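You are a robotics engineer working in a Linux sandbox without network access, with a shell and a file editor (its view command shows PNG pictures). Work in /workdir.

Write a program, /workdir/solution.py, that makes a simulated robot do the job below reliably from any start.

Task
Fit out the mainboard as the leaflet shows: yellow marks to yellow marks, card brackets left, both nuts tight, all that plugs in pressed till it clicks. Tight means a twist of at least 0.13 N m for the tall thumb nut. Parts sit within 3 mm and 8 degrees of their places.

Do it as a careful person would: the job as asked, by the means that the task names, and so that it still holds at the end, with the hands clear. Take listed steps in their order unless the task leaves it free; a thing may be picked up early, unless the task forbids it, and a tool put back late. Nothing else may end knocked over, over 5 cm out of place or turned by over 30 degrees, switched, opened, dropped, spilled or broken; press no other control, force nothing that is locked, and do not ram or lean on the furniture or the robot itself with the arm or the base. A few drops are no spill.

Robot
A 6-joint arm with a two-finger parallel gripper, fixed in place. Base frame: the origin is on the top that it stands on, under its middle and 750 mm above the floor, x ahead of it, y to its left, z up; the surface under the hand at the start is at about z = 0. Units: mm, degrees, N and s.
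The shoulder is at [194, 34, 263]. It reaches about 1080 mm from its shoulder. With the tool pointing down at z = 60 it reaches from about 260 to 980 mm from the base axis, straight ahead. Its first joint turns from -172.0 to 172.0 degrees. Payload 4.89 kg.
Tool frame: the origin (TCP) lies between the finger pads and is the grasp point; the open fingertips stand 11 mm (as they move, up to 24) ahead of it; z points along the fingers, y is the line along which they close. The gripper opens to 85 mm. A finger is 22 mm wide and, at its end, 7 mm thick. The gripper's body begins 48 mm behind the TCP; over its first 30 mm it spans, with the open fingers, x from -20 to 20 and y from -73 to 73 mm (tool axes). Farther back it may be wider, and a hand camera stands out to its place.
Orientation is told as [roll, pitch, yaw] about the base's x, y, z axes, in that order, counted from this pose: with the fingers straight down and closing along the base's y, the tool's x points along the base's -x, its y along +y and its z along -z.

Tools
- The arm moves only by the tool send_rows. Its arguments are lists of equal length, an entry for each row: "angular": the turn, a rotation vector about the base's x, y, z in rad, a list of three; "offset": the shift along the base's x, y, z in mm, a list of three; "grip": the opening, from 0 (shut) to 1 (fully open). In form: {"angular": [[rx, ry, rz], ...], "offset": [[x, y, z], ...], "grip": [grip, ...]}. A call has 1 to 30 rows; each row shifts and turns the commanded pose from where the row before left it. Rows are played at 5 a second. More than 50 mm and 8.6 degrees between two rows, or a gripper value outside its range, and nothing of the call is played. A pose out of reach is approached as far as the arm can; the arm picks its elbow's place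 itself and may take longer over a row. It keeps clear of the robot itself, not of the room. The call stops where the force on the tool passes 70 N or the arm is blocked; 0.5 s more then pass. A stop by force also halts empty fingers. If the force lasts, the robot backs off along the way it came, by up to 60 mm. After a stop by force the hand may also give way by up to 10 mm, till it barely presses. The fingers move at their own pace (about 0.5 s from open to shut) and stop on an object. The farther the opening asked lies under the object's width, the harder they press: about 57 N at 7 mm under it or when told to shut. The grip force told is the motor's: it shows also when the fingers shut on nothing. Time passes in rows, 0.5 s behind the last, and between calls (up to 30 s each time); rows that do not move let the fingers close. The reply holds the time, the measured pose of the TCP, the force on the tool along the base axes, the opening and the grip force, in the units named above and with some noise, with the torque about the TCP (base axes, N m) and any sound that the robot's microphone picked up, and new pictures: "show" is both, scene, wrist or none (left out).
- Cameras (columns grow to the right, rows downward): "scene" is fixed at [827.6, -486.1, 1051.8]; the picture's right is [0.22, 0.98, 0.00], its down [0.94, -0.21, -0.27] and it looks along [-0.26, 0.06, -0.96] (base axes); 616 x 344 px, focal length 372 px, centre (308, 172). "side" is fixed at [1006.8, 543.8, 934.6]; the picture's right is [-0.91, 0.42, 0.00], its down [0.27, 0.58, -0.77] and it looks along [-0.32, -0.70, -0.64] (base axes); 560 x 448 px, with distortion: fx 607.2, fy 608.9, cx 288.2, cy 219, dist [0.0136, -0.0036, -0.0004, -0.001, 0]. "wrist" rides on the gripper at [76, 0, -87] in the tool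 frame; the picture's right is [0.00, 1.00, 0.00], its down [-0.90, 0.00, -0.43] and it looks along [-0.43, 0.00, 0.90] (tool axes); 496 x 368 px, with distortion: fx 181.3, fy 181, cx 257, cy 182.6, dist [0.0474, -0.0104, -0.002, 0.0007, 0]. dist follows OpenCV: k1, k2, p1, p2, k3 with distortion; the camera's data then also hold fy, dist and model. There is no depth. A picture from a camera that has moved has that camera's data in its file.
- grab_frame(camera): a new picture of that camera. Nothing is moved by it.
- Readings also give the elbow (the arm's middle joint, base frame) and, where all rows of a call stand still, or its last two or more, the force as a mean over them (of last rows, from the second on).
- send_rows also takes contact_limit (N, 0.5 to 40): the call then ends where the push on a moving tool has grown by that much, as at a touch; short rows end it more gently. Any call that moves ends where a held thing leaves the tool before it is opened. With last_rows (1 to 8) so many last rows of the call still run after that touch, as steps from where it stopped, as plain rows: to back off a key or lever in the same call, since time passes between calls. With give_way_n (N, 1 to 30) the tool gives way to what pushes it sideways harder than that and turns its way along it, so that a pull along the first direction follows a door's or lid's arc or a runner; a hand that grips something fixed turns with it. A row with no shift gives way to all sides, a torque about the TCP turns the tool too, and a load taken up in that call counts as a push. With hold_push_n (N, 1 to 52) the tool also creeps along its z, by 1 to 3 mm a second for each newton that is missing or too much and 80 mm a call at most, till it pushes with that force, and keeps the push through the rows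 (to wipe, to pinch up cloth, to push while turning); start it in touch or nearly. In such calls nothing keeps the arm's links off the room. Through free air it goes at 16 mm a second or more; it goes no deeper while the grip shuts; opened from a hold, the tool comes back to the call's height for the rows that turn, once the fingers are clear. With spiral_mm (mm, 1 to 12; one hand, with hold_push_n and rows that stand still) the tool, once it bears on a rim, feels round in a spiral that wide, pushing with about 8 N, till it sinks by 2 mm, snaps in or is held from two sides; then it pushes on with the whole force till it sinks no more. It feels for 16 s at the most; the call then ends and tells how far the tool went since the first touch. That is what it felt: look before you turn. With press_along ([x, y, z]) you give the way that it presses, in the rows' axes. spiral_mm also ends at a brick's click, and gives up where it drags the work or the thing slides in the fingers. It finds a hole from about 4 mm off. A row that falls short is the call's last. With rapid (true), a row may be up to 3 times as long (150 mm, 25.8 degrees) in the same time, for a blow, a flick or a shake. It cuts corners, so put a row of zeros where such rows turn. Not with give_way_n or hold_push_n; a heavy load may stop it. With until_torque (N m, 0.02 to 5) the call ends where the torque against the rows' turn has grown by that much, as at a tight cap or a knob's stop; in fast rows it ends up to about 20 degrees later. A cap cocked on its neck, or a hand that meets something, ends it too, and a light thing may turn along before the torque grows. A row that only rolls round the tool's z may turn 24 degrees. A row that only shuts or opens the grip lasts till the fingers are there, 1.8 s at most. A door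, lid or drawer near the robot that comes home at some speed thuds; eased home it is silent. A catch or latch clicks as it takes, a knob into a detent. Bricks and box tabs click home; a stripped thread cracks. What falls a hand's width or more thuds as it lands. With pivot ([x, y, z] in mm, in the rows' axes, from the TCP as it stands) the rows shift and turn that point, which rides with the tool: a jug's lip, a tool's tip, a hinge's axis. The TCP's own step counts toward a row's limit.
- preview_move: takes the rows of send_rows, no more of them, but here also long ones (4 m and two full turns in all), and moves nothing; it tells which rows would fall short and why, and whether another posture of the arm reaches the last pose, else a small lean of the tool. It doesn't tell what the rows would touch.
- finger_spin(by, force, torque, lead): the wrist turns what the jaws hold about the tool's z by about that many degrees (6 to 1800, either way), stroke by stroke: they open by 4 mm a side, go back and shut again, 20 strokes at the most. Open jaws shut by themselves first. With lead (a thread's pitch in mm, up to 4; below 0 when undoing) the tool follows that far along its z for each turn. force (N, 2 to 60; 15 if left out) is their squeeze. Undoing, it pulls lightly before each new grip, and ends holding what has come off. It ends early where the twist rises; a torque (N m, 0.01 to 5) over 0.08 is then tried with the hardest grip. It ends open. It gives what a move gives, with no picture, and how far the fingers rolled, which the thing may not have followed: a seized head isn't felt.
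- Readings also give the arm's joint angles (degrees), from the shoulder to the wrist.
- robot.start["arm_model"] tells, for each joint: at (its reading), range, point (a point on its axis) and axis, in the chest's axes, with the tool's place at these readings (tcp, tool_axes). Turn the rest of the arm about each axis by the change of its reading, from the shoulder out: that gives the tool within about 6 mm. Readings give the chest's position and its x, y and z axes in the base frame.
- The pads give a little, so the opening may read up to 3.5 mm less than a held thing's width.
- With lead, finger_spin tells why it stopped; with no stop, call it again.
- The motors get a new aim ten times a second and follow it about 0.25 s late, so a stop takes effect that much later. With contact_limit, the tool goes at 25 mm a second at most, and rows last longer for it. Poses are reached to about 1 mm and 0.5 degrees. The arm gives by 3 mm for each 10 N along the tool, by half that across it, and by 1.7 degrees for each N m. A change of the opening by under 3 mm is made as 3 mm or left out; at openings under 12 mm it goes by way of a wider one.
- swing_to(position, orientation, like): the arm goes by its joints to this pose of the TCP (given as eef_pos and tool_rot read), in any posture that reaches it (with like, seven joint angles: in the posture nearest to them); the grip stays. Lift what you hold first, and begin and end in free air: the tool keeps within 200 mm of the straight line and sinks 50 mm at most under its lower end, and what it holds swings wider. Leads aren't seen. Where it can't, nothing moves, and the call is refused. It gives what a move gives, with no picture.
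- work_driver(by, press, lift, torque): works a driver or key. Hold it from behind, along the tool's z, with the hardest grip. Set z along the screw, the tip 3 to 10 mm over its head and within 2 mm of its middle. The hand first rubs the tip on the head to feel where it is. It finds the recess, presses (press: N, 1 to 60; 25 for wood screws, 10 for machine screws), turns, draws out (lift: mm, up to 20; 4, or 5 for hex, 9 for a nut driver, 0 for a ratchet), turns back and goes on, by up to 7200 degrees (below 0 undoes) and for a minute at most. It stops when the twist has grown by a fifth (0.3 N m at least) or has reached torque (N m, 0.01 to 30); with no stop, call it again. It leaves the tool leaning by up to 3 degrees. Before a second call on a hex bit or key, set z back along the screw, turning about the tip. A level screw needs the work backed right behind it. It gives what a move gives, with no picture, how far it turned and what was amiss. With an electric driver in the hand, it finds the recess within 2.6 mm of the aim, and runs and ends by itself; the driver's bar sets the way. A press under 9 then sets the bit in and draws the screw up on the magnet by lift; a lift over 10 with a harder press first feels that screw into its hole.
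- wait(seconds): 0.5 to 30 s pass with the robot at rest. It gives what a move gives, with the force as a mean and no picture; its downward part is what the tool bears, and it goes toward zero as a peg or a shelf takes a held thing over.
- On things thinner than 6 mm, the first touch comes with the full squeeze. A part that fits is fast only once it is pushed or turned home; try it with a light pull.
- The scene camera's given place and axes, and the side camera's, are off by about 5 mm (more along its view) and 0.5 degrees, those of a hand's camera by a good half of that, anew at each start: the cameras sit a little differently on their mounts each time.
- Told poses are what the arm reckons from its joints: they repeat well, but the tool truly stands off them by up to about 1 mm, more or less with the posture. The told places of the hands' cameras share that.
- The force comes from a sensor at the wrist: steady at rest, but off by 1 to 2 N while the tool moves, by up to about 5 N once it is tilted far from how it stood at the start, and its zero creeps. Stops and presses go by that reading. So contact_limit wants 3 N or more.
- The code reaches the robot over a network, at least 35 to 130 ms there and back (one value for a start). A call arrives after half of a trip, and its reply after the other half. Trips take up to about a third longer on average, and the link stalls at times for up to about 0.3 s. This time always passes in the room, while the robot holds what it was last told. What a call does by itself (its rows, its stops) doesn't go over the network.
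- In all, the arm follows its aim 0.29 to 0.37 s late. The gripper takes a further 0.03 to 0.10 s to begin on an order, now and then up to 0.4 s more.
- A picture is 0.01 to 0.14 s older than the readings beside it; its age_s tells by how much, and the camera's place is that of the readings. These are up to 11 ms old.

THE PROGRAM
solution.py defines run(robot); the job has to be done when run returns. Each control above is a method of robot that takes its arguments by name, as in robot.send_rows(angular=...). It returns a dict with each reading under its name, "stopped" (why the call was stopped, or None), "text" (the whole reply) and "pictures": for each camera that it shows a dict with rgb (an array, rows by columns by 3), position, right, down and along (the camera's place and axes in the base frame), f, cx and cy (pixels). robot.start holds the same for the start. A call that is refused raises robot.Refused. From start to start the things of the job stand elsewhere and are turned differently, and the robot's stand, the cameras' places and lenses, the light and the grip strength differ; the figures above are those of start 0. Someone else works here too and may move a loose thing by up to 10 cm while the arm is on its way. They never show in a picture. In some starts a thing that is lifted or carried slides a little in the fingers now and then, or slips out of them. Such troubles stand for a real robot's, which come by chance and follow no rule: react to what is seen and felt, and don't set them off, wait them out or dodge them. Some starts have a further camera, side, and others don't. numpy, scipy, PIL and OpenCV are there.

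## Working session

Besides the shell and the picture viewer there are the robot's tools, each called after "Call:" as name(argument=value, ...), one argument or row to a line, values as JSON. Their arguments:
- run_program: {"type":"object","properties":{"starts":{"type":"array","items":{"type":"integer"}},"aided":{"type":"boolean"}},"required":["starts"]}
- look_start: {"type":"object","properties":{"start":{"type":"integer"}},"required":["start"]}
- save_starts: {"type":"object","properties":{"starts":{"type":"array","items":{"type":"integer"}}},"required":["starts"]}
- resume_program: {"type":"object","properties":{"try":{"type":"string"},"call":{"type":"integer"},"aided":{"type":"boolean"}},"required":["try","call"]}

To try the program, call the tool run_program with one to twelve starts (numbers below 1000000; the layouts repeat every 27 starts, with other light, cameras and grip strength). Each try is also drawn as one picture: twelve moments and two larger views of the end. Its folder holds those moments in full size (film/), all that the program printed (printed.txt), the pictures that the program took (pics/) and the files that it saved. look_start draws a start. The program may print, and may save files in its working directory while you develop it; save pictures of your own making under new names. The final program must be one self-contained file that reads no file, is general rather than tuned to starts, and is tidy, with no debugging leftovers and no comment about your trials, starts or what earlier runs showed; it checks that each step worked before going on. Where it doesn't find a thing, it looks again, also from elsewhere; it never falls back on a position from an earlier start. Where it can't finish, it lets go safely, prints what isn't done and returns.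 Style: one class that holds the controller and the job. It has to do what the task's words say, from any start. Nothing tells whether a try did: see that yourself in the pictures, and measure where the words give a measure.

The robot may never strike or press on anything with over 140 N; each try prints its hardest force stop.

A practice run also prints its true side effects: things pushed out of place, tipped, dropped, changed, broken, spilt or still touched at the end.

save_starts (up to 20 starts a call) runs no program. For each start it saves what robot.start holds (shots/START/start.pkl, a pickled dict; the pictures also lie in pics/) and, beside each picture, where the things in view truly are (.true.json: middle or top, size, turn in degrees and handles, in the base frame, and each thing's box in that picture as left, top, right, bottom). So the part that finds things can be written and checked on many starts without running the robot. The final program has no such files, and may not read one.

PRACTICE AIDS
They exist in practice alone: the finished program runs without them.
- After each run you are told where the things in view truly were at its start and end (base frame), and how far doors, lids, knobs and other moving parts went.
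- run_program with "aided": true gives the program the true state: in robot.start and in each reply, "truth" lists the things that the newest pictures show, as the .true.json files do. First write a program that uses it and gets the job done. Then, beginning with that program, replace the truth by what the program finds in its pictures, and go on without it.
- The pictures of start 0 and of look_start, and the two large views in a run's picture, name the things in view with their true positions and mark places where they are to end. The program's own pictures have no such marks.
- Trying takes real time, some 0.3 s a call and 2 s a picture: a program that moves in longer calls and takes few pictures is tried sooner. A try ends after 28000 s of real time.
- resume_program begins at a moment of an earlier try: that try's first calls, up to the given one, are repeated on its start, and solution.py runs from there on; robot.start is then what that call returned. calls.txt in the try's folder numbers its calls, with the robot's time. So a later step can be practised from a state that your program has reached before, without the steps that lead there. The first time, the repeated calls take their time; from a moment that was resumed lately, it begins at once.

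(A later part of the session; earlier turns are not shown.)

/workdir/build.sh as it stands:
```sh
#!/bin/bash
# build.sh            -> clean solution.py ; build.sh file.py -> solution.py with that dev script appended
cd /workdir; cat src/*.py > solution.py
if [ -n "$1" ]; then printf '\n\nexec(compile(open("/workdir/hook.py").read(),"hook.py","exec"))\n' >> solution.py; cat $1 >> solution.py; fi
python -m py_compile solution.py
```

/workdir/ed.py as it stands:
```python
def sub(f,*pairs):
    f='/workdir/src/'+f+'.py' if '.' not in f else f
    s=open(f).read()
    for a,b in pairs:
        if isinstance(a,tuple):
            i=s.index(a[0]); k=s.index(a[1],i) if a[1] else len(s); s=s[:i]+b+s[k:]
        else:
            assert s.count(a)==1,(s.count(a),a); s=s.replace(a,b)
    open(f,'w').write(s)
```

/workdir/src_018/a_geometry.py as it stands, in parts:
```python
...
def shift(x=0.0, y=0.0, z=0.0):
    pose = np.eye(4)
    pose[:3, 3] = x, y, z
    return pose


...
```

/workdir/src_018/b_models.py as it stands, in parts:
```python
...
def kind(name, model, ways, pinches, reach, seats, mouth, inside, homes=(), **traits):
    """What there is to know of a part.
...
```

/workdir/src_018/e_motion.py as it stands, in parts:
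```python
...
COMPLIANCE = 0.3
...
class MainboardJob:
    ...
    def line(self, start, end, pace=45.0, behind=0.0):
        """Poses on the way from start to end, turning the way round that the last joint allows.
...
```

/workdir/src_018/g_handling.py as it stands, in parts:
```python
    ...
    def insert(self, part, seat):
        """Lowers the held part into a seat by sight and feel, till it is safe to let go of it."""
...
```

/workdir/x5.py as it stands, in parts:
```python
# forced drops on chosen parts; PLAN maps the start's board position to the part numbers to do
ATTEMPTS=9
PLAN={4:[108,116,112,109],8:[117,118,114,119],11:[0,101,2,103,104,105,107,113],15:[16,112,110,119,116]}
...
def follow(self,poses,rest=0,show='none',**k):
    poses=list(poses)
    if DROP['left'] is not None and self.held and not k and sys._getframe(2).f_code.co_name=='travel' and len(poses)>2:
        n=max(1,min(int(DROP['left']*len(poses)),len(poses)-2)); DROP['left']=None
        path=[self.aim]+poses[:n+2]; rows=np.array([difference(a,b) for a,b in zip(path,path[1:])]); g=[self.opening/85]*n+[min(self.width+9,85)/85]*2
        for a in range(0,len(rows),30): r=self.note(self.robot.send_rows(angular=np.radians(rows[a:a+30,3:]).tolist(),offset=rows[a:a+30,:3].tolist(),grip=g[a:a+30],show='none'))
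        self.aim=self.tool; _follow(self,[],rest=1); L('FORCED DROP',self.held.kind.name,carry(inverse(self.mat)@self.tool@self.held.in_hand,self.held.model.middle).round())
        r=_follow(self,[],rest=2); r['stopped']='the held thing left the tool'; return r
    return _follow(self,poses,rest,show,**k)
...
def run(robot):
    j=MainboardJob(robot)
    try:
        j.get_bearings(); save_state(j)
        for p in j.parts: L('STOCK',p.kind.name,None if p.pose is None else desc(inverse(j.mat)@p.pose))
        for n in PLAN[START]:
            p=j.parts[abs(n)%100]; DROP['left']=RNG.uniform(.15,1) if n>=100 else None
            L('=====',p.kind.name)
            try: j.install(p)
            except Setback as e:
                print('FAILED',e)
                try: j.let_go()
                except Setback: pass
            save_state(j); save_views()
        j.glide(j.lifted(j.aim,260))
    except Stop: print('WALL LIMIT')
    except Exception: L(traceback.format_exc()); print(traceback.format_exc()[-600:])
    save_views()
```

```bash
cd /workdir; python lg.py '018_start109' 'start' 1 | grep -E "switch|STOCK|calib" | cut -c1-150 | head -60; python lg.py '018_start114' 'memory' 1 | sed -n '/^212/,/^293/p' | cut -c1-150
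```

```text
24 calibrated 0.7 [-1.3,2.5,0,0,-0.1,0] [544.5 -362.1 22.5] yaw -92.1 lean 0
24 #17 power switch v [9,12,6] s0.45 n372 m0.15 e0.15 c00 [-1.3,4.8,0.2,0,0,0.5] lean 0.1
36 #54 power switch v [9,12,6] s0.44 n362 m0.15 e0.17 c00 [-1.1,-4.1,-1.2,1.6,-17.5,-179.0] lean 11.3
36 #55 power switch v [14,13] s0.41 n235 m0.19 e0.12 c03 [4.1,0.3,-0.7,4.5,20.1,-177.1] lean 13.3
36 #56 power switch v [6,7,9] s0.75 n399 m0.65 e0.33 c0.45 [-0.7,0.7,-5.0,-68.6,166.1,3.5] lean 177.7
36 #57 power switch v [6,9,7] s0.48 n282 m0.37 e0.15 c0.24 [2.1,1.1,-3.9,27.9,53.7,109.2] lean 50.9
36 #58 power switch v [11,10,12] s0.35 n390 m0.22 e0.15 c06 [-2.8,2.7,-2.7,75.7,4.1,-3.0] lean 75.8
36 #59 power switch v [12,9,16] s0.42 n281 m0.31 e0.13 c0.13 [1.6,-2.0,-2.9,66.2,11.5,20.9] lean 66.8
36 #60 power switch v [9,12,6] s0.42 n276 m0.31 e0.11 c0.18 [8.3,3.9,-0.5,104.8,-141.4,3.4] lean 175.5
36 #61 power switch v [12,15,16] s0.40 n210 m0.32 e0.16 c0.18 [7.3,0.3,0.3,-91.6,70.3,50.6] lean 109.5
36 #62 power switch v [16,15,12] s0.43 n431 m0.28 e07 c0.12 [-2.1,-3.2,28.6,66.9,5.1,4.3] lean 67.1
36 #63 power switch v [16,15,11] s0.56 n99 m0.48 e0.25 c0.31 [-2.4,-8.8,-5.0,86.4,-4.0,2.2] lean 86.5
36 #64 power switch v [15,16,12] s0.38 n238 m0.31 e0.15 c0.21 [1.9,7.2,-0.6,-125.2,123.4,-15.7] lean 169.2
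36 #65 power switch v [15,16,12] s0.36 n257 m0.32 e0.16 c0.22 [2.0,-6.9,-0.4,-126.4,117.8,-9.5] lean 170.7
36 #66 power switch v [12,9,13] s0.38 n333 m0.32 e0.17 c0.17 [-9.4,-2.4,6.1,-6.4,-144.9,-102.3] lean 109.5
36 #67 power switch v [12,9,13] s0.41 n163 m0.30 e0.15 c0.13 [-4.4,-8.6,-3.7,70.4,-8.2,4.2] lean 70.9
36 #68 power switch v [18,15,19] s0.39 n311 m0.16 e0.16 c01 [3.6,-3.7,21.5,51.5,51.9,77.0] lean 66.8
36 #69 power switch v [18,15,19] s0.34 n317 m0.16 e08 c01 [2.3,8.5,21.5,-72.6,62.3,61.8] lean 89.5
36 > inspect power switch at [478.2 -28.7 5.7] lean 178
39 #70 power switch v [32,33,34] s0.33 n656 m0.27 e0.14 c0.14 [1.2,-0.1,-2.8,-1.8,-0.4,2.1] lean 179.7
39 #71 power switch v [32,33,34] s0.33 n652 m0.27 e0.14 c0.14 [1.3,-0.1,-2.8,71.6,-164.9,-0.5] lean 179.6
39 #72 power switch v [32,33,34] s0.33 n639 m0.27 e0.14 c0.15 [2.5,-0.2,-5.9,154.9,67.3,-31.6] lean 178.8
39 > inspect power switch at [-66.3 -202. 5.8] lean 87
42 #73 power switch v [35,36,37] s0.43 n60 m0.38 e0.16 c0.32 [-3.8,-0.2,-2.6,-3.8,-89.6,9.6] lean 82.7
42 #74 power switch v [35,36,37] s0.39 n105 m0.31 e0.14 c0.19 [-1.8,-0.8,-2.1,90.2,-12.2,-5.5] lean 91.0
42 #75 power switch v [35,36,37] s0.53 n51 m0.46 e0.22 c0.35 [-3.5,-2.5,-0.8,64.6,1.4,-46.3] lean 74.1
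42 #76 power switch v [6,7,9] s0.75 n398 m0.65 e0.33 c0.45 [-0.8,0.7,-6.7,-61.0,146.7,15.1] lean 177.7
42 #77 power switch v [6,9,7] s0.50 n233 m0.41 e0.17 c0.28 [2.4,-2.6,-9.7,145.2,17.7,-1.6] lean 143.5
42 #78 power switch v [11,10,12] s0.38 n359 m0.21 e0.16 c05 [-0.9,3.6,-7.1,82.2,-4.6,-14.0] lean 84.6
42 > inspect power switch at [478.3 -28.7 5.7] lean 178
45 #79 power switch v [38,39,40] s0.10 n689 m06 e02 c00 [-0.1,-4.4,2.7,-3.0,3.0,-94.1] lean 178.2
45 #80 power switch v [38,39,40] s0.19 n642 m0.15 e0.10 c00 [-5.8,-6.9,-2.4,71.1,-2.8,-0.6] lean 71.2
45 #81 power switch v [38,39,40] s0.21 n571 m0.15 e0.12 c00 [-4.9,-5.6,-4.4,46.7,47.9,-81.0] lean 82.8
54 STOCK processor [-328.8 -115.1 17.8] yaw 90.2 lean 0.1
54 STOCK spacer [103.9 -166.9 0] yaw -90 lean 0.3
54 STOCK spacer [144.1 -221. 0.2] yaw -90 lean 0.3
54 STOCK socket frame [-270 -115.0 18.1] yaw -0.1 lean 0.2
54 STOCK heat sink [-89.8 -185.0 -0.4] yaw 90.2 lean 0.4
54 STOCK thumb nut [330.4 -229.2 10.1] yaw 147.5 lean 89.7
54 STOCK thumb nut [258.1 -179.5 17.9] yaw 171.8 lean 89.6
54 STOCK fan [50.1 -185.1 -0.5] yaw -0.1 lean 0.2
54 STOCK memory stick [242.7 45.0 7.8] yaw 0 lean 0.2
54 STOCK memory stick [280.8 45.0 7.9] yaw 0 lean 0.1
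54 STOCK memory stick [318.8 45.0 7.9] yaw 0 lean 0.2
54 STOCK memory stick [356.9 44.9 7.9] yaw 0.1 lean 0.2
54 STOCK coin cell [-208.1 -115.3 18.0] yaw 0 lean 0
54 STOCK chipset cooler [422.6 117.0 1.1] yaw -87.5 lean 0.2
54 STOCK boot stick [314.5 -89.9 7.5] yaw -0.6 lean 0.4
54 STOCK power switch None
54 STOCK beeper [411.8 -147.5 6.9] yaw -157.0 lean 89.6
54 STOCK graphics card [-297.3 104.4 7.8] yaw 0 lean 0.9
54 STOCK sound card [-322.7 49.0 8.3] yaw 0.1 lean 2.0
54 STOCK network card [-329.4 -5.9 8.3] yaw 0.1 lean 1.7
212 < make_sure HOME TE [-0.9 -0.7 -0.3] tilt 0 yaw 90 (est 90)
212 ===== memory stick
214 < plan_for cpu 99
214 > pick memory stick at [318.9 45. 25.8] lean 0 tilt 0 w 6.8 area 341 room 33.9
215 #107 memory stick v [90] s0.82 n209 m0.88 e0.52 c0.82 [0.3,-0.4,0,0,0.1,-0.1] lean 0.3
219 {} -> stopped in row 12: the held thing left the tool [0.5 1.8 25.5] [0 0.2 0.2] F [0,-0.5,-0.2] w 0
219 SETBACK stopped in row 12: the held thing left the tool
221 > find_again memory stick
223 #108 memory stick v [91] s0.70 n347 m0.15 e0.32 c00 [0,-2.9,-0.8,-15.8,-3.9,-4.5] lean 16.3
223 #109 memory stick v [91] s0.65 n297 m03 e0.31 c-0.10 [1.7,-4.1,-1.5,-4.9,4.1,4.5] lean 6.4
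223 #110 memory stick v [91] s0.66 n71 m0.60 e0.26 c0.55 [-1.4,-3.3,-0.6,-5.1,0.3,0.1] lean 5.2
223 #111 memory stick v [91,92] s0.67 n547 m0.17 e0.23 c02 [1.6,0,2.6,-0.4,0.1,0] lean 0.4
223 #112 memory stick v [91,92] s0.48 n529 m0.14 e0.16 c01 [0.1,4.2,-1.9,1.4,-0.3,0] lean 1.4
223 #113 memory stick v [91,92] s0.58 n820 m0.63 e0.32 c0.72 [6.4,0,-19.1,52.8,-51.5,78.5] lean 67.2
223 > inspect memory stick at [142.3 46.7 15.3] lean 67
226 #114 memory stick v [93,94,95] s0.46 n1272 m0.54 e0.25 c0.74 [-1.1,4.2,-3.0,0.8,-5.7,-2.7] lean 68.2
226 #115 memory stick v [93,94,95] s0.81 n1251 m0.86 e0.48 c0.88 [-1.6,6.6,-17.5,53.7,-53.4,78.1] lean 69.0
226 < inspect 0.8 lean 69 TE [-0.7 -0.9 1.] tilt 68 yaw 90 (est 90)
226 < plan_for cpu 182
226 > pick memory stick at [149. 48.3 7.2] lean 69 tilt 21 ROUGH w 28.5 area 44 room 1.4
227 #116 memory stick v [96] s0.82 n416 m0.90 e0.55 c0.87 [0,0.2,0,0,0,0] lean 68.9
230 > set_down at [197.7 -10. 3.4] lean 90 w 28.9
231 inhand 117 memory stick v [97] s0.80 n239 [0.2,0.1,-0.4,0,0.1,0.2] lean 90.4
233 {cl: 3.5} -> TOUCH [58.5 139.6 -15.2] [90.2 0.3 -0.1] F [-0.6,-0.5,0.6] w 28.9
235 > inspect memory stick at [179.7 -10.3 3.7] lean 90
238 #118 memory stick v [98,99,100] s0.82 n1281 m0.87 e0.50 c0.83 [-0.3,0.1,-0.4,0.9,-0.2,-0.2] lean 91.1
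238 < inspect 0.8 lean 91 TE [-0.9 -0.8 0.9] tilt 90 yaw 62.0 (est -94)
238 < plan_for cpu 196
238 > pick memory stick at [179.9 -9.9 3.3] lean 91 tilt 6 w 35.5 area 30 room 0.3
239 #119 memory stick v [101] s0.77 n434 m0.86 e0.52 c0.88 [-0.1,0,0,0,-0.1,0] lean 91.1
242 {} -> stopped in row 3: the held thing left the tool [547.9,-219.0,64.0] F [-0.2,-0.2,-0.9] w 26.4
242 SETBACK stopped in row 3: the held thing left the tool
244 > find_again memory stick
246 #120 memory stick v [102] s0.69 n303 m0.15 e0.32 c00 [0.1,-2.7,-1.0,-14.8,-3.3,-3.6] lean 15.2
246 #121 memory stick v [102] s0.67 n260 m03 e0.33 c-0.10 [0.4,-4.7,-1.2,-5.4,-3.6,-4.1] lean 6.6
246 #122 memory stick v [102,103] s0.69 n544 m0.18 e0.25 c02 [0.8,-0.1,2.4,-0.2,0.7,0.2] lean 0.8
246 #123 memory stick v [102,103] s0.55 n666 m0.15 e0.16 c00 [-0.9,2.1,-1.1,-3.4,-0.7,-0.2] lean 3.5
246 #124 memory stick v [102,103] s0.46 n719 m0.51 e0.21 c0.69 [17.8,17.6,-10,0.7,-4.6,88.9] lean 4.2
246 > inspect memory stick at [160.1 -7.2 24.5] lean 4
249 #125 memory stick v [104,105,106] s0.47 n873 m0.39 e0.21 c0.20 [-2.2,2.9,0.3,-2.1,2.9,0.8] lean 1.4
249 #126 memory stick v [104,105,106] s0.36 n1396 m0.40 e0.16 c0.56 [1.7,10.6,-18.7,-66.5,71.1,66.4] lean 90.1
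249 #127 memory stick v [104,105,106] s0.82 n1265 m0.86 e0.50 c0.80 [2.1,21.0,-21.7,86.1,-86.4,56.0] lean 91.7
252 #128 memory stick v [107,108,109] s0.77 n1301 m0.81 e0.48 c0.77 [0,-0.1,0.5,0,0,0] lean 91.7
252 < inspect 0.8 lean 92 TE [-0.5 -0.9 0.9] tilt 90 yaw -176.0 (est -88)
252 < plan_for cpu 331
252 > pick memory stick at [181. -9.5 3.3] lean 92 tilt 6 w 35.5 area 29 room 0.3
253 #129 memory stick v [110] s0.78 n432 m0.87 e0.51 c0.88 [0.1,0,0,0,-0.2,0] lean 91.6
256 > set_down at [162.2 -10. 66.5] lean 90 w 35.9
258 inhand 130 memory stick v [111] s0.64 n301 [0.8,-0.2,-1.6,-0.3,-0.2,-0.1] lean 90.6
260 {cl: 3.5} -> TOUCH [576.8,-218.4,64.6] F [-6.0,-0.5,-0.8] w 35.9
262 > inspect memory stick at [180.4 -9.6 66.6] lean 90 K
265 #131 memory stick v [112,113,114] s0.70 n1112 m0.67 e0.36 c0.57 [0.7,0,-0.4,0.1,-0.2,-2.0] lean 90
265 < inspect 0.6 lean 90 TE [-1.4 -0.3 1.] tilt 90 yaw -2.0 (est -2)
265 < plan_for cpu 334
265 > pick memory stick at [180.4 -10.4 66.2] lean 90 tilt 57 w 6.8 area 250 room 76.4
266 #132 memory stick v [115] s0.75 n157 m0.63 e0.33 c0.40 [-0.2,0.7,0,0,0.3,0] lean 89.9
271 inhand 133 memory stick v [116] s0.72 n61 [0.6,0,-0.4,0,-0.6,0] lean 0.9
275 < line_up [0.3 0. 9.1] [0.1 0.3 0.1]
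276 touch [0.2 0.1 7.7] [0.1 0.1 -0.] F [-2.3,0.2,0] w 6.8
277 {push: 8.1,sp: 3} [0.1 -0.5 6.2] [-0.9 1.1 1.3] F [-13.2,3.4,13.7] w 7.2
279 {push: 27.1} [0.3 -0.6 6.3] [-0.6 1.2 1.3] F [-15.0,4.3,26.7] w 6.8
281 {cl: 3.5} -> TOUCH [0.2 -0.7 6.4] [-0.6 1.2 1.3] F [-5.0,1.6,3.4] w 6.8
283 {cl: 3.5} -> TOUCH [0.3 -0.4 6.6] [-1.4 1.4 1.3] F [-5.6,0.3,3.5] w 6.8
284 < is_caught True
285 {push: 41.1} [0.9 -0.9 1.4] [-0.2 1.8 1.1] F [-18.0,6.6,41.0] w 7.2
288 > press_home seat z 23.5 top+tip 82.90
290 touch [498.9,-340.7,84.2] F [-0.2,-0.5,1.3] w 0
291 {push: 30.5} [498.2,-342.3,82.5] F [-9.1,3.7,31.4] w 0 HEARD: 'snap'
293 < press_home height -0.4 cl True
```

```bash
cd /workdir; cat > tmp/e1.py <<'E'
import sys; sys.path.insert(0,'/workdir')
from ed import sub
sub('e_motion',
('''        """Presses straight down with a force, and then eases off."""
        self.follow([], rest=rows, hold_push_n=float(np.clip(force + self.tare[2], 1, 52)),
                    press_along=[0, 0, -1], **options)
''','''        """Presses straight down with a force, and then eases off.

        What the arm cannot hold by feel is added by aiming deeper.
        """
        force += self.tare[2]
        self.follow([], rest=rows, hold_push_n=float(np.clip(force, 1, HARDEST_PUSH)),
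                    press_along=[0, 0, -1], **options)
        if force > HARDEST_PUSH + 3 and not self.clicked:
            deeper = shift(z=COMPLIANCE * (HARDEST_PUSH - force)) @ self.aim
            self.follow(self.line(self.aim, deeper, 1.5), rest=2)
'''),
('SQUEEZE = 9.0\n','HARDEST_PUSH = 52.0\nSQUEEZE = 9.0\n'))
sub('g_handling',('(30, 50, 50) if kind.stiff','(30, 50, 61) if kind.stiff'))
E
python tmp/e1.py
python - <<'E'
s=open('/workdir/x5.py').read()
import re
s=re.sub(r"PLAN=\{.*\}\n","PLAN={137:[100,101,2,103,104,105,107,113],142:[100,1,102,103,104,106,107,112,115],153:[0,101,102,3,104,105,107,113,115,116],161:[100,101,2,103,4,105,107,113,114,112]}\n",s)
s=s.replace("=='travel' and len(poses)>2:","=='travel' and len(poses)>2 and sys._getframe(5).f_code.co_name!='set_down' and 'set_down' not in [f.name for f in traceback.extract_stack()]:")
s=s.replace("RNG.uniform(.15,1)","RNG.uniform(.3,1)").replace("ATTEMPTS=9","ATTEMPTS=12")
s=s.replace(" and sys._getframe(5).f_code.co_name!='set_down'","")
open('/workdir/x5.py','w').write(s)
E
head -12 x5.py | cut -c1-220; ./build.sh x5.py && rm -rf src_019 && cp -r src src_019
```

```text
# forced drops on chosen parts; PLAN maps the start's board position to the part numbers to do
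ATTEMPTS=12
PLAN={137:[100,101,2,103,104,105,107,113],142:[100,1,102,103,104,106,107,112,115],153:[0,101,102,3,104,105,107,113,115,116],161:[100,101,2,103,4,105,107,113,114,112]}
import os
START=int(os.getcwd().split('start')[-1]); RNG=np.random.default_rng(START)
DROP=dict(left=None)
_follow=MainboardJob.follow
def follow(self,poses,rest=0,show='none',**k):
    poses=list(poses)
    if DROP['left'] is not None and self.held and not k and sys._getframe(2).f_code.co_name=='travel' and len(poses)>2 and 'set_down' not in [f.name for f in traceback.extract_stack()]:
        n=max(1,min(int(DROP['left']*len(poses)),len(poses)-2)); DROP['left']=None
        path=[self.aim]+poses[:n+2]; rows=np.array([difference(a,b) for a,b in zip(path,path[1:])]); g=[self.opening/85]*n+[min(self.width+9,85)/85]*2
```

Call:
run_program(
  starts=[137,142,153,161],
  aided=true,
)

```text
start 137: the program ran to its end; ended at 2655 s after 781 calls; force stops 0; side effects: none; picture: runs/019_start137/film.png
truly, at the start (base frame, mm): mainboard middle [546.0, -400.0, 28.0], turned 90.0 degrees; processor middle [661.0, -729.0, 26.0], turned -180.0 degrees; socket frame middle [661.0, -670.0, 27.0], turned 90.0 degrees; heat sink middle [731.0, -490.0, 22.0], turned -180.0 degrees; spacer middle [755.0, -197.0, 13.0], turned -136.0 degrees; spacer middle [674.0, -229.0, 13.0], turned -15.0 degrees; memory stick middle [501.0, -157.0, 32.0], turned 90.0 degrees; memory stick middle [501.0, -119.0, 32.0], turned 90.0 degrees; memory stick middle [501.0, -81.0, 32.0], turned 90.0 degrees; memory stick middle [501.0, -43.0, 32.0], turned 90.0 degrees; graphics card middle [446.0, -701.0, 52.0], turned 90.0 degrees; sound card middle [502.0, -713.0, 52.0], turned 90.0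 degrees; network card middle [557.0, -733.0, 52.0], turned 90.0 degrees; beeper middle [717.0, -44.0, 14.0], turned -149.0 degrees; power switch middle [779.0, -52.0, 13.0], turned 40.0 degrees; boot stick middle [636.0, -85.0, 36.0], turned 90.0 degrees
truly, at the end (base frame, mm): mainboard middle [548.0, -403.0, 28.0], turned 90.0 degrees; processor middle [493.0, -403.0, 28.0], turned 90.0 degrees; socket frame middle [492.0, -404.0, 26.0], turned 1.0 degrees; heat sink middle [493.0, -404.0, 46.0], turned 91.0 degrees; spacer middle [441.0, -404.0, 29.0], turned -165.0 degrees; spacer middle [544.0, -403.0, 29.0], turned -31.0 degrees; memory stick middle [503.0, -159.0, 32.0], turned 90.0 degrees; memory stick middle [503.0, -121.0, 32.0], turned 90.0 degrees; memory stick middle [502.0, -83.0, 32.0], turned 90.0 degrees; memory stick middle [502.0, -45.0, 32.0], turned 90.0 degrees; graphics card middle [448.0, -703.0, 52.0], turned 90.0 degrees; sound card middle [504.0, -716.0, 52.0], turned 90.0 degrees; network card middle [559.0, -735.0, 52.0], turned 90.0 degrees; beeper middle [751.0, 33.0, 14.0], turned 16.0 degrees; power switch middle [781.0, -54.0, 13.0], turned 40.0 degrees; boot stick middle [638.0, -87.0, 36.0], turned 90.0 degrees
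Setback with the processor: the held thing left the tool.
Setback with the spacer: the held thing left the tool.
Setback with the socket frame: the held thing left the tool.
Setback with the heat sink: the held thing left the tool.
Setback with the thumb nut: the held thing left the tool.
Setback with the fan: the held thing left the tool.
Setback with the fan: it is not home.
Setback with the fan: it is not home.
Setback with the fan: it is not home.
Setback with the fan: it is not home.
Setback with the fan: it is not home.
Setback with the fan: it was not found.
Setback with the fan: it is not home.
Setback with the fan: it is not home.
Setback with the fan: it is not home.
Setback with the fan: it is not home.
FAILED the fan could not be fitted: it is not home
Setback with the chipset cooler: the held thing left the tool.

start 142: the program ran to its end; ended at 1428 s after 402 calls; force stops 0; side effects: none; picture: runs/019_start142/film.png
truly, at the start (base frame, mm): mainboard middle [596.0, -350.0, 28.0], turned 90.0 degrees; processor middle [711.0, -679.0, 26.0], turned -180.0 degrees; socket frame middle [711.0, -620.0, 27.0], turned 90.0 degrees; heat sink middle [781.0, -440.0, 22.0], turned -180.0 degrees; spacer middle [743.0, -162.0, 13.0], turned -150.0 degrees; spacer middle [505.0, -152.0, 13.0], turned 122.0 degrees; memory stick middle [551.0, -107.0, 32.0], turned 90.0 degrees; memory stick middle [551.0, -69.0, 32.0], turned 90.0 degrees; memory stick middle [551.0, -31.0, 32.0], turned 90.0 degrees; memory stick middle [551.0, 7.0, 32.0], turned 90.0 degrees; graphics card middle [496.0, -651.0, 52.0], turned 90.0 degrees; sound card middle [552.0, -663.0, 52.0], turned 90.0 degrees; network card middle [607.0, -683.0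, 52.0], turned 90.0 degrees; beeper middle [733.0, -127.0, 13.0], turned -125.0 degrees; power switch middle [603.0, 116.0, 8.0], turned 178.0 degrees; boot stick middle [686.0, -35.0, 36.0], turned 90.0 degrees
truly, at the end (base frame, mm): mainboard middle [596.0, -349.0, 28.0], turned 90.0 degrees; processor middle [540.0, -349.0, 28.0], turned 90.0 degrees; socket frame middle [541.0, -349.0, 26.0], turned -180.0 degrees; heat sink middle [540.0, -349.0, 46.0], turned -90.0 degrees; spacer middle [488.0, -349.0, 29.0], turned -12.0 degrees; spacer middle [593.0, -349.0, 29.0], turned -112.0 degrees; memory stick middle [551.0, -107.0, 32.0], turned 90.0 degrees; memory stick middle [551.0, -69.0, 32.0], turned 90.0 degrees; memory stick middle [551.0, -31.0, 32.0], turned 90.0 degrees; memory stick middle [551.0, 7.0, 32.0], turned 90.0 degrees; graphics card middle [496.0, -651.0, 52.0], turned 90.0 degrees; sound card middle [552.0, -663.0, 52.0], turned 90.0 degrees; network card middle [607.0, -683.0, 52.0], turned 90.0 degrees; beeper middle [734.0, -128.0, 14.0], turned -125.0 degrees; power switch middle [700.0, -245.0, 34.0], turned 90.0 degrees; boot stick middle [686.0, -35.0, 36.0], turned 90.0 degrees
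Setback with the processor: the held thing left the tool.
Setback with the spacer: the held thing left the tool.
Setback with the socket frame: the held thing left the tool.
Setback with the heat sink: the held thing left the tool.
Setback with the thumb nut: the held thing left the tool.
Setback with the fan: it is not where it was.
Setback with the fan: the held thing left the tool.
Setback with the fan: stopped in row 3: the held thing left the tool; the commanded pose is now the measured one.
Setback with the coin cell: the held thing left the tool.
Setback with the power switch: the held thing left the tool.

start 153: the program ran to its end; ended at 1849 s after 625 calls; force stops 0; side effects: none; picture: runs/019_start153/film.png
truly, at the start (base frame, mm): mainboard middle [596.0, -400.0, 28.0], turned 90.0 degrees; processor middle [711.0, -729.0, 26.0], turned -180.0 degrees; socket frame middle [711.0, -670.0, 27.0], turned 90.0 degrees; heat sink middle [781.0, -490.0, 22.0], turned -180.0 degrees; spacer middle [658.0, -242.0, 13.0], turned 3.0 degrees; spacer middle [751.0, -267.0, 13.0], turned 180.0 degrees; memory stick middle [551.0, -157.0, 32.0], turned 90.0 degrees; memory stick middle [551.0, -119.0, 32.0], turned 90.0 degrees; memory stick middle [551.0, -81.0, 32.0], turned 90.0 degrees; memory stick middle [551.0, -43.0, 32.0], turned 90.0 degrees; graphics card middle [496.0, -701.0, 52.0], turned 90.0 degrees; sound card middle [552.0, -713.0, 52.0], turned 90.0 degrees; network card middle [607.0, -733.0, 52.0], turned 90.0 degrees; beeper middle [781.0, 31.0, 13.0], turned -100.0 degrees; power switch middle [729.0, -86.0, 13.0], turned -75.0 degrees; boot stick middle [686.0, -85.0, 36.0], turned 90.0 degrees
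truly, at the end (base frame, mm): mainboard middle [597.0, -401.0, 28.0], turned 90.0 degrees; processor middle [540.0, -402.0, 28.0], turned 90.0 degrees; socket frame middle [541.0, -402.0, 26.0], turned -90.0 degrees; heat sink middle [541.0, -402.0, 46.0], turned -90.0 degrees; spacer middle [593.0, -401.0, 29.0], turned -146.0 degrees; spacer middle [488.0, -402.0, 29.0], turned 111.0 degrees; memory stick middle [552.0, -158.0, 32.0], turned 90.0 degrees; memory stick middle [551.0, -120.0, 32.0], turned 90.0 degrees; memory stick middle [551.0, -82.0, 32.0], turned 90.0 degrees; memory stick middle [551.0, -44.0, 32.0], turned 90.0 degrees; graphics card middle [497.0, -702.0, 52.0], turned 90.0 degrees; sound card middle [553.0, -714.0, 52.0], turned 90.0 degrees; network card middle [608.0, -734.0, 52.0], turned 90.0 degrees; beeper middle [701.0, -329.0, 33.0], turned 94.0 degrees; power switch middle [701.0, -297.0, 34.0], turned 90.0 degrees; boot stick middle [686.0, -86.0, 36.0], turned 90.0 degrees
Setback with the spacer: the held thing left the tool.
Setback with the spacer: the held thing left the tool.
Setback with the heat sink: the held thing left the tool.
Setback with the thumb nut: the held thing left the tool.
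Setback with the fan: the held thing left the tool.
Setback with the fan: it is not home.
Setback with the fan: it is not home.
Setback with the fan: it is not home.
Setback with the fan: it is not home.
Setback with the chipset cooler: the held thing left the tool.
Setback with the power switch: the held thing left the tool.
Setback with the beeper: the held thing left the tool.

start 161: the program ran to its end; ended at 1317 s after 445 calls; force stops 0; side effects: none; picture: runs/019_start161/film.png
truly, at the start (base frame, mm): mainboard middle [596.0, -350.0, 28.0], turned 90.0 degrees; processor middle [711.0, -679.0, 26.0], turned -180.0 degrees; socket frame middle [711.0, -620.0, 27.0], turned 90.0 degrees; heat sink middle [781.0, -440.0, 22.0], turned -180.0 degrees; spacer middle [806.0, -237.0, 13.0], turned 35.0 degrees; spacer middle [765.0, -239.0, 13.0], turned 38.0 degrees; memory stick middle [551.0, -107.0, 32.0], turned 90.0 degrees; memory stick middle [551.0, -69.0, 32.0], turned 90.0 degrees; memory stick middle [551.0, -31.0, 32.0], turned 90.0 degrees; memory stick middle [551.0, 7.0, 32.0], turned 90.0 degrees; graphics card middle [496.0, -651.0, 52.0], turned 90.0 degrees; sound card middle [552.0, -663.0, 52.0], turned 90.0 degrees; network card middle [607.0, -683.0, 52.0], turned 90.0 degrees; beeper middle [639.0, -67.0, 13.0], turned -3.0 degrees; power switch middle [776.0, -14.0, 13.0], turned 165.0 degrees; boot stick middle [686.0, -35.0, 36.0], turned 90.0 degrees
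truly, at the end (base frame, mm): mainboard middle [596.0, -350.0, 28.0], turned 90.0 degrees; processor middle [540.0, -350.0, 28.0], turned 90.0 degrees; socket frame middle [540.0, -350.0, 26.0], turned 180.0 degrees; heat sink middle [540.0, -350.0, 46.0], turned 90.0 degrees; spacer middle [488.0, -349.0, 29.0], turned -172.0 degrees; spacer middle [593.0, -350.0, 29.0], turned -73.0 degrees; memory stick middle [551.0, -107.0, 32.0], turned 90.0 degrees; memory stick middle [551.0, -69.0, 32.0], turned 90.0 degrees; memory stick middle [551.0, -31.0, 32.0], turned 90.0 degrees; memory stick middle [551.0, 7.0, 32.0], turned 90.0 degrees; graphics card middle [496.0, -651.0, 52.0], turned 90.0 degrees; sound card middle [552.0, -663.0, 52.0], turned 90.0 degrees; network card middle [607.0, -683.0, 52.0], turned 90.0 degrees; beeper middle [639.0, -67.0, 14.0], turned -3.0 degrees; power switch middle [776.0, -15.0, 13.0], turned 165.0 degrees; boot stick middle [654.0, -244.0, 45.0], turned 90.0 degrees
Setback with the processor: the held thing left the tool.
Setback with the spacer: the held thing left the tool.
Setback with the socket frame: the held thing left the tool.
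Setback with the thumb nut: the held thing left the tool.
Setback with the thumb nut: stopped in row 6: the held thing left the tool; the commanded pose is now the measured one.
Setback with the fan: the held thing left the tool.
Setback with the chipset cooler: the held thing left the tool.
Setback with the boot stick: the held thing left the tool.
Setback with the coin cell: the held thing left the tool.
Setback with the coin cell: the grip has the wrong width.
Setback with the coin cell: the grip has the wrong width.
Setback with the coin cell: the grip has the wrong width.
```

```bash
cd /workdir; grep -h STATE runs/019*/log.txt | awk '{print $5,$6,$7,$8}' | sort -k2 -n | tail -3; python lg.py '019_start137' 'fan' 1 110 | cut -c1-150; grep -n "FAN\|fan" src/b_models.py
```

```text
wall 3861s cpu 577s
wall 5821s cpu 1591s
wall 5958s cpu 1602s
##### 019_start137
245 ===== fan
247 < plan_for cpu 174
247 > pick fan at [49.9 -184.9 9.8] lean 0 tilt 0 w 60 area 286 room 12.6
248 #137 fan v [130] s0.80 n446 m0.78 e0.45 c0.64 [0.1,0,-0.2,0,0.3,0.1] lean 0.4
253 FORCED DROP fan [5. 30. 109.]
254 SETBACK the held thing left the tool
256 > find_again fan
258 #138 fan v [131,132] s0.32 n381 m0.32 e0.15 c0.34 [2.7,2.0,0.7,-3.7,1.8,-177.4] lean 2.7
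258 #139 fan v [131,132] s0.55 n944 m0.19 e0.14 c04 [4.3,-1.1,3.5,-0.5,-2.4,-179.7] lean 1.6
258 #140 fan v [131,132] s0.31 n495 m0.29 e0.10 c0.32 [19.2,6.0,2.7,-18.6,173.6,15.3] lean 168.9
258 #141 fan v [131,132] s0.44 n446 m0.42 e0.18 c0.43 [15.4,-4.6,0.3,4.5,4.6,99.3] lean 5.7
258 > inspect fan at [65. -115.3 27.1] lean 6
263 #142 fan v [133,134,135,136] s0.29 n1925 m0.31 e0.10 c0.44 [4.3,0.8,-2.2,0.1,1.4,0.3] lean 7.1
263 #143 fan v [133,134,135,136] s0.30 n1888 m0.32 e0.10 c0.49 [10.1,1.1,1.9,-0.1,0,99.5] lean 0.2
263 #144 fan v [133,134,135,136] s0.59 n1762 m0.58 e0.28 c0.61 [16.8,3.3,-9.8,38.9,4.2,93.7] lean 25.1
268 #145 fan v [138,139,140,141] s0.57 n1868 m0.57 e0.27 c0.60 [-0.2,0,0.1,-0.3,0.2,-0.1] lean 25.4
268 < inspect 0.5 lean 25
268 < plan_for cpu 235
268 > pick fan at [68.4 -131.9 17.4] lean 25 tilt 25 w 60 area 286 room 0.9
269 #146 fan v [143] s0.65 n434 m0.63 e0.35 c0.51 [0.5,0.1,0,0,0,0.2] lean 25.3
273 inhand 147 fan v [144] s0.70 n311 [0,-0.2,0,0,-0.1,-0.1] lean 0.1
274 < line_up [-0.4 0.6 8.8] [0.1 0. -0.1]
275 touch [-0.2 0.4 0] [0.1 0. -0.1] F [0.2,1.2,0.2] w 59.5
277 {push: 27.6} [0.7 -0.6 -0.5] [0. 0.1 -0.2] F [-3.3,3.8,28.3] w 59.5
280 {push: 27.6} [-1.6 0 -0.6] [0. -0.3 -0.1] F [-5.2,7.4,29.4] w 59.5
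283 {push: 27.6} [1.5 0 -0.8] [0. 0. 0.1] F [-6.2,3.4,26.0] w 59.5
285 {push: 41.6} [1.6 0.4 -1.0] [0. -0.2 0.2] F [-6.3,8.6,42.8] w 59.5
288 > press_home seat z 55.9 top+tip 99.85
290 touch [490.3,-400.3,100.7] F [-0.9,0.5,0.7] w 0
291 {push: 29.6} [490.3,-400.5,100.5] F [-4.6,5.1,28.2] w 0
293 touch [490.3,-400.5,100.7] F [-0.5,0,1.1] w 0
294 {push: 49.6} [490.2,-400.5,100.4] F [-8.5,10.4,50.3] w 0
296 touch [490.3,-400.6,100.7] F [-0.5,0.1,1.0] w 0
297 {push: 52.0} [490.1,-400.5,100.4] F [-9.2,11.2,53.0] w 0
300 < press_home height 0.7 cl False
300 > inspect fan at [0. 56.3 60.] lean 0 K
305 #149 fan v [145,146,147,148] s0.55 n2465 m0.53 e0.26 c0.49 [1.2,0,0.1,-0.2,1.7,0.2] lean 1.8
305 #150 fan v [145,146,147,148] s0.58 n2286 m0.54 e0.26 c0.49 [1.2,-0.2,0.1,-1.6,-3.4,-179.6] lean 2.4
305 #151 fan v [145,146,147,148] s0.58 n2287 m0.54 e0.26 c0.49 [1.2,-0.2,0.1,36.0,3.0,176.2] lean 2.2
305 < inspect 0.5 lean 2
305 SETBACK it is not home
306 < plan_for cpu 290
306 > pick fan at [0. 55.1 60.2] lean 2 tilt 2 w 60 area 286 room 2.2
307 #152 fan v [150] s0.68 n446 m0.61 e0.32 c0.45 [0.2,-0.3,0.1,0.1,-0.4,-0.2] lean 1.4
311 inhand 153 fan v [151] s0.65 n311 [0,-0.2,0,0,-0.2,-0.1] lean 0.4
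313 < line_up [0 -0.9 9.0] [0.1 0.2 -0.]
314 touch [0 -1.1 0.8] [0. 0.2 -0.] F [-0.5,1.2,0.4] w 59.5
316 {push: 27.3} [0.3 -1.2 0] [-0.2 0.8 -0.2] F [-3.6,5.5,27.1] w 59.5
319 {push: 27.3} [-0.9 -1.5 0.2] [-0.2 0.3 0.3] F [-3.5,5.8,26.3] w 59.5
322 {push: 27.3} [0.2 -1.6 0] [-0.2 0.1 -0.5] F [-6.4,2.7,26.6] w 59.5
324 {push: 41.3} [0.6 -1.6 -0.1] [-0.1 -0.2 -0.1] F [-7.3,6.9,37.7] w 59.5
327 > press_home seat z 55.9 top+tip 99.85
329 touch [490.5,-401.2,100.8] F [0.2,1.3,0.2] w 0
330 {push: 29.5} [490.6,-401.3,100.5] F [-5.4,8.8,28.7] w 0
332 touch [490.6,-401.3,100.7] F [0,1.6,0.4] w 0
333 {push: 49.5} [490.6,-401.4,100.4] F [-9.2,14.0,50.5] w 0
335 touch [490.7,-401.4,100.7] F [0,1.3,0.3] w 0
336 {push: 52.0} [490.7,-401.5,100.4] F [-9.6,14.2,52.6] w 0
339 < press_home height 0.7 cl False
339 > inspect fan at [-0.6 56.2 60.] lean 0 K
344 #155 fan v [152,153,154,155] s0.57 n2371 m0.54 e0.26 c0.50 [1.0,-2.0,0.1,-0.8,1.1,0.2] lean 1.5
344 #156 fan v [152,153,154,155] s0.56 n2417 m0.53 e0.26 c0.50 [1.0,-2.0,0.1,0.1,1.6,90.2] lean 1.5
344 #157 fan v [152,153,154,155] s0.56 n2467 m0.54 e0.26 c0.50 [1.0,-2.0,0.2,16.6,-14.4,89.0] lean 2.6
344 < inspect 0.5 lean 1
344 SETBACK it is not home
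345 < plan_for cpu 344
345 > pick fan at [-2.7 55.2 60.1] lean 1 tilt 1 w 60 area 275 room 0.9
346 #158 fan v [157] s0.69 n445 m0.63 e0.33 c0.47 [0,0.1,0.1,0.1,-0.1,-0.5] lean 1.3
350 inhand 159 fan v [158] s0.61 n312 [0.4,-0.2,0.2,0.1,0.3,-0.5] lean 0.2
351 < line_up [0.2 -0.1 8.9] [0.1 0.3 -0.1]
352 touch [0.4 -0.1 1.1] [0.1 0.3 -0.1] F [-0.8,1.5,0.2] w 59.5
353 {push: 8.4,sp: 3} [0.5 -3.1 0.9] [-0.5 0. -0.2] F [1.8,1.7,4.9] w 59.5
356 {push: 27.4} [0.3 -3.3 0.1] [-0.4 0.5 -0.4] F [-2.8,6.6,26.4] w 59.5
359 {push: 27.4} [-0.3 -3.0 0.2] [-0.2 0. -0.1] F [0,8.0,25.8] w 59.5
362 {push: 27.4} [0.2 -3.3 0.2] [-0.1 -0.2 -0.4] F [-5.4,4.9,24.7] w 59.5
364 {push: 41.4} [0.6 -3.4 0] [0 -0.4 -0.1] F [-8.5,10.4,40.8] w 59.5
367 > press_home seat z 55.9 top+tip 99.85
369 touch [491.1,-400.6,100.7] F [-0.3,1.4,-0.1] w 0
370 {push: 29.5} [491.1,-400.7,100.5] F [-6.1,8.6,28.9] w 0
372 touch [491.1,-400.7,100.7] F [-0.5,1.5,0.8] w 0
373 {push: 49.5} [491.2,-400.9,100.4] F [-9.7,14.1,51.0] w 0
375 touch [491.2,-400.9,100.7] F [-0.2,1.3,0.6] w 0
376 {push: 52.0} [491.3,-401.1,100.4] F [-9.9,14.0,50.8] w 0
379 < press_home height 0.7 cl False
379 > inspect fan at [-0.7 55.7 60.] lean 0 K
384 #161 fan v [159,160,161,162] s0.57 n2253 m0.53 e0.26 c0.47 [0,-3.7,-0.2,-2.2,0.3,0.2] lean 2.3
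384 #162 fan v [159,160,161,162] s0.57 n2182 m0.53 e0.26 c0.47 [0,-3.8,-0.1,-2.1,0.5,0.3] lean 2.2
384 #163 fan v [159,160,161,162] s0.58 n2381 m0.53 e0.25 c0.47 [0,-4.2,0,19.0,-17.8,88.9] lean 1.6
384 < inspect 00
384 SETBACK it is not home
385 > find_again fan
387 #164 fan v [164,165] s0.24 n378 m0.26 e0.11 c0.37 [3.5,-0.3,-0.3,0.4,1.5,179.2] lean 1.0
387 #165 fan v [165,164] s0.62 n857 m0.55 e0.25 c0.47 [0.1,-3.4,-0.7,-1.8,-0.1,0.1] lean 1.9
387 #166 fan v [165,164] s0.63 n903 m0.56 e0.25 c0.48 [1.3,-1.6,34.0,4.8,0.6,90] lean 4.4
387 #167 fan v [164,165] s0.24 n496 m0.25 e0.10 c0.32 [19.6,7.4,3.5,-6.8,178.8,6.5] lean 175.7
387 > inspect fan at [-4.8 55.8 60.8] lean 4
392 #168 fan v [166,167,168,169] s0.59 n2406 m0.55 e0.26 c0.48 [0,0.2,-0.4,-1.9,-2.4,0.3] lean 1.3
392 #169 fan v [166,167,168,169] s0.59 n2406 m0.55 e0.26 c0.48 [0,0.2,2.2,1.0,0.5,90.4] lean 1.1
392 #170 fan v [166,167,168,169] s0.59 n2351 m0.55 e0.26 c0.48 [0,0.3,-0.5,18.1,-16.0,89.1] lean 1.2
392 < inspect 00
392 > inspect fan at [-4.1 55.5 59.3] lean 2
397 #171 fan v [171,172,173,174] s0.59 n2252 m0.54 e0.27 c0.46 [-0.1,-0.2,0.6,-0.1,1.1,-0.1] lean 2.3
397 #172 fan v [171,172,173,174] s0.58 n2408 m0.54 e0.26 c0.47 [-0.1,-0.5,2.2,1.5,0.4,90.3] lean 1.5
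397 #173 fan v [171,172,173,174] s0.58 n2394 m0.54 e0.26 c0.47 [-0.1,-0.5,1.1,-16.9,-15.1,-88.4] lean 1.9
397 < inspect 00
397 #174 fan v [165,164] s0.64 n900 m0.56 e0.25 c0.48 [1.3,-1.6,23.2,-18.3,-11.9,-88.0] lean 4.9
397 #175 fan v [164,165] s0.37 n434 m0.41 e0.30 c0.31 [5.2,-2.3,2.0,0.9,110.8,-3.7] lean 132.8
397 > inspect fan at [-4.8 55.9 60.6] lean 5
402 #176 fan v [176,177,178,179] s0.58 n2407 m0.54 e0.27 c0.46 [0.2,0,-0.1,-2.1,-2.7,0.1] lean 1.5
402 #177 fan v [176,177,178,179] s0.58 n2330 m0.54 e0.27 c0.46 [0.2,0.1,2.6,0.4,2.2,90.4] lean 2.0
135:FAN = kind(
136:    "fan",
177:LEAFLET_ORDER = [PROCESSOR, SPACER, FRAME, SINK, NUT, FAN, STICK, CELL, COOLER, BOOT_STICK, SWITCH,
```

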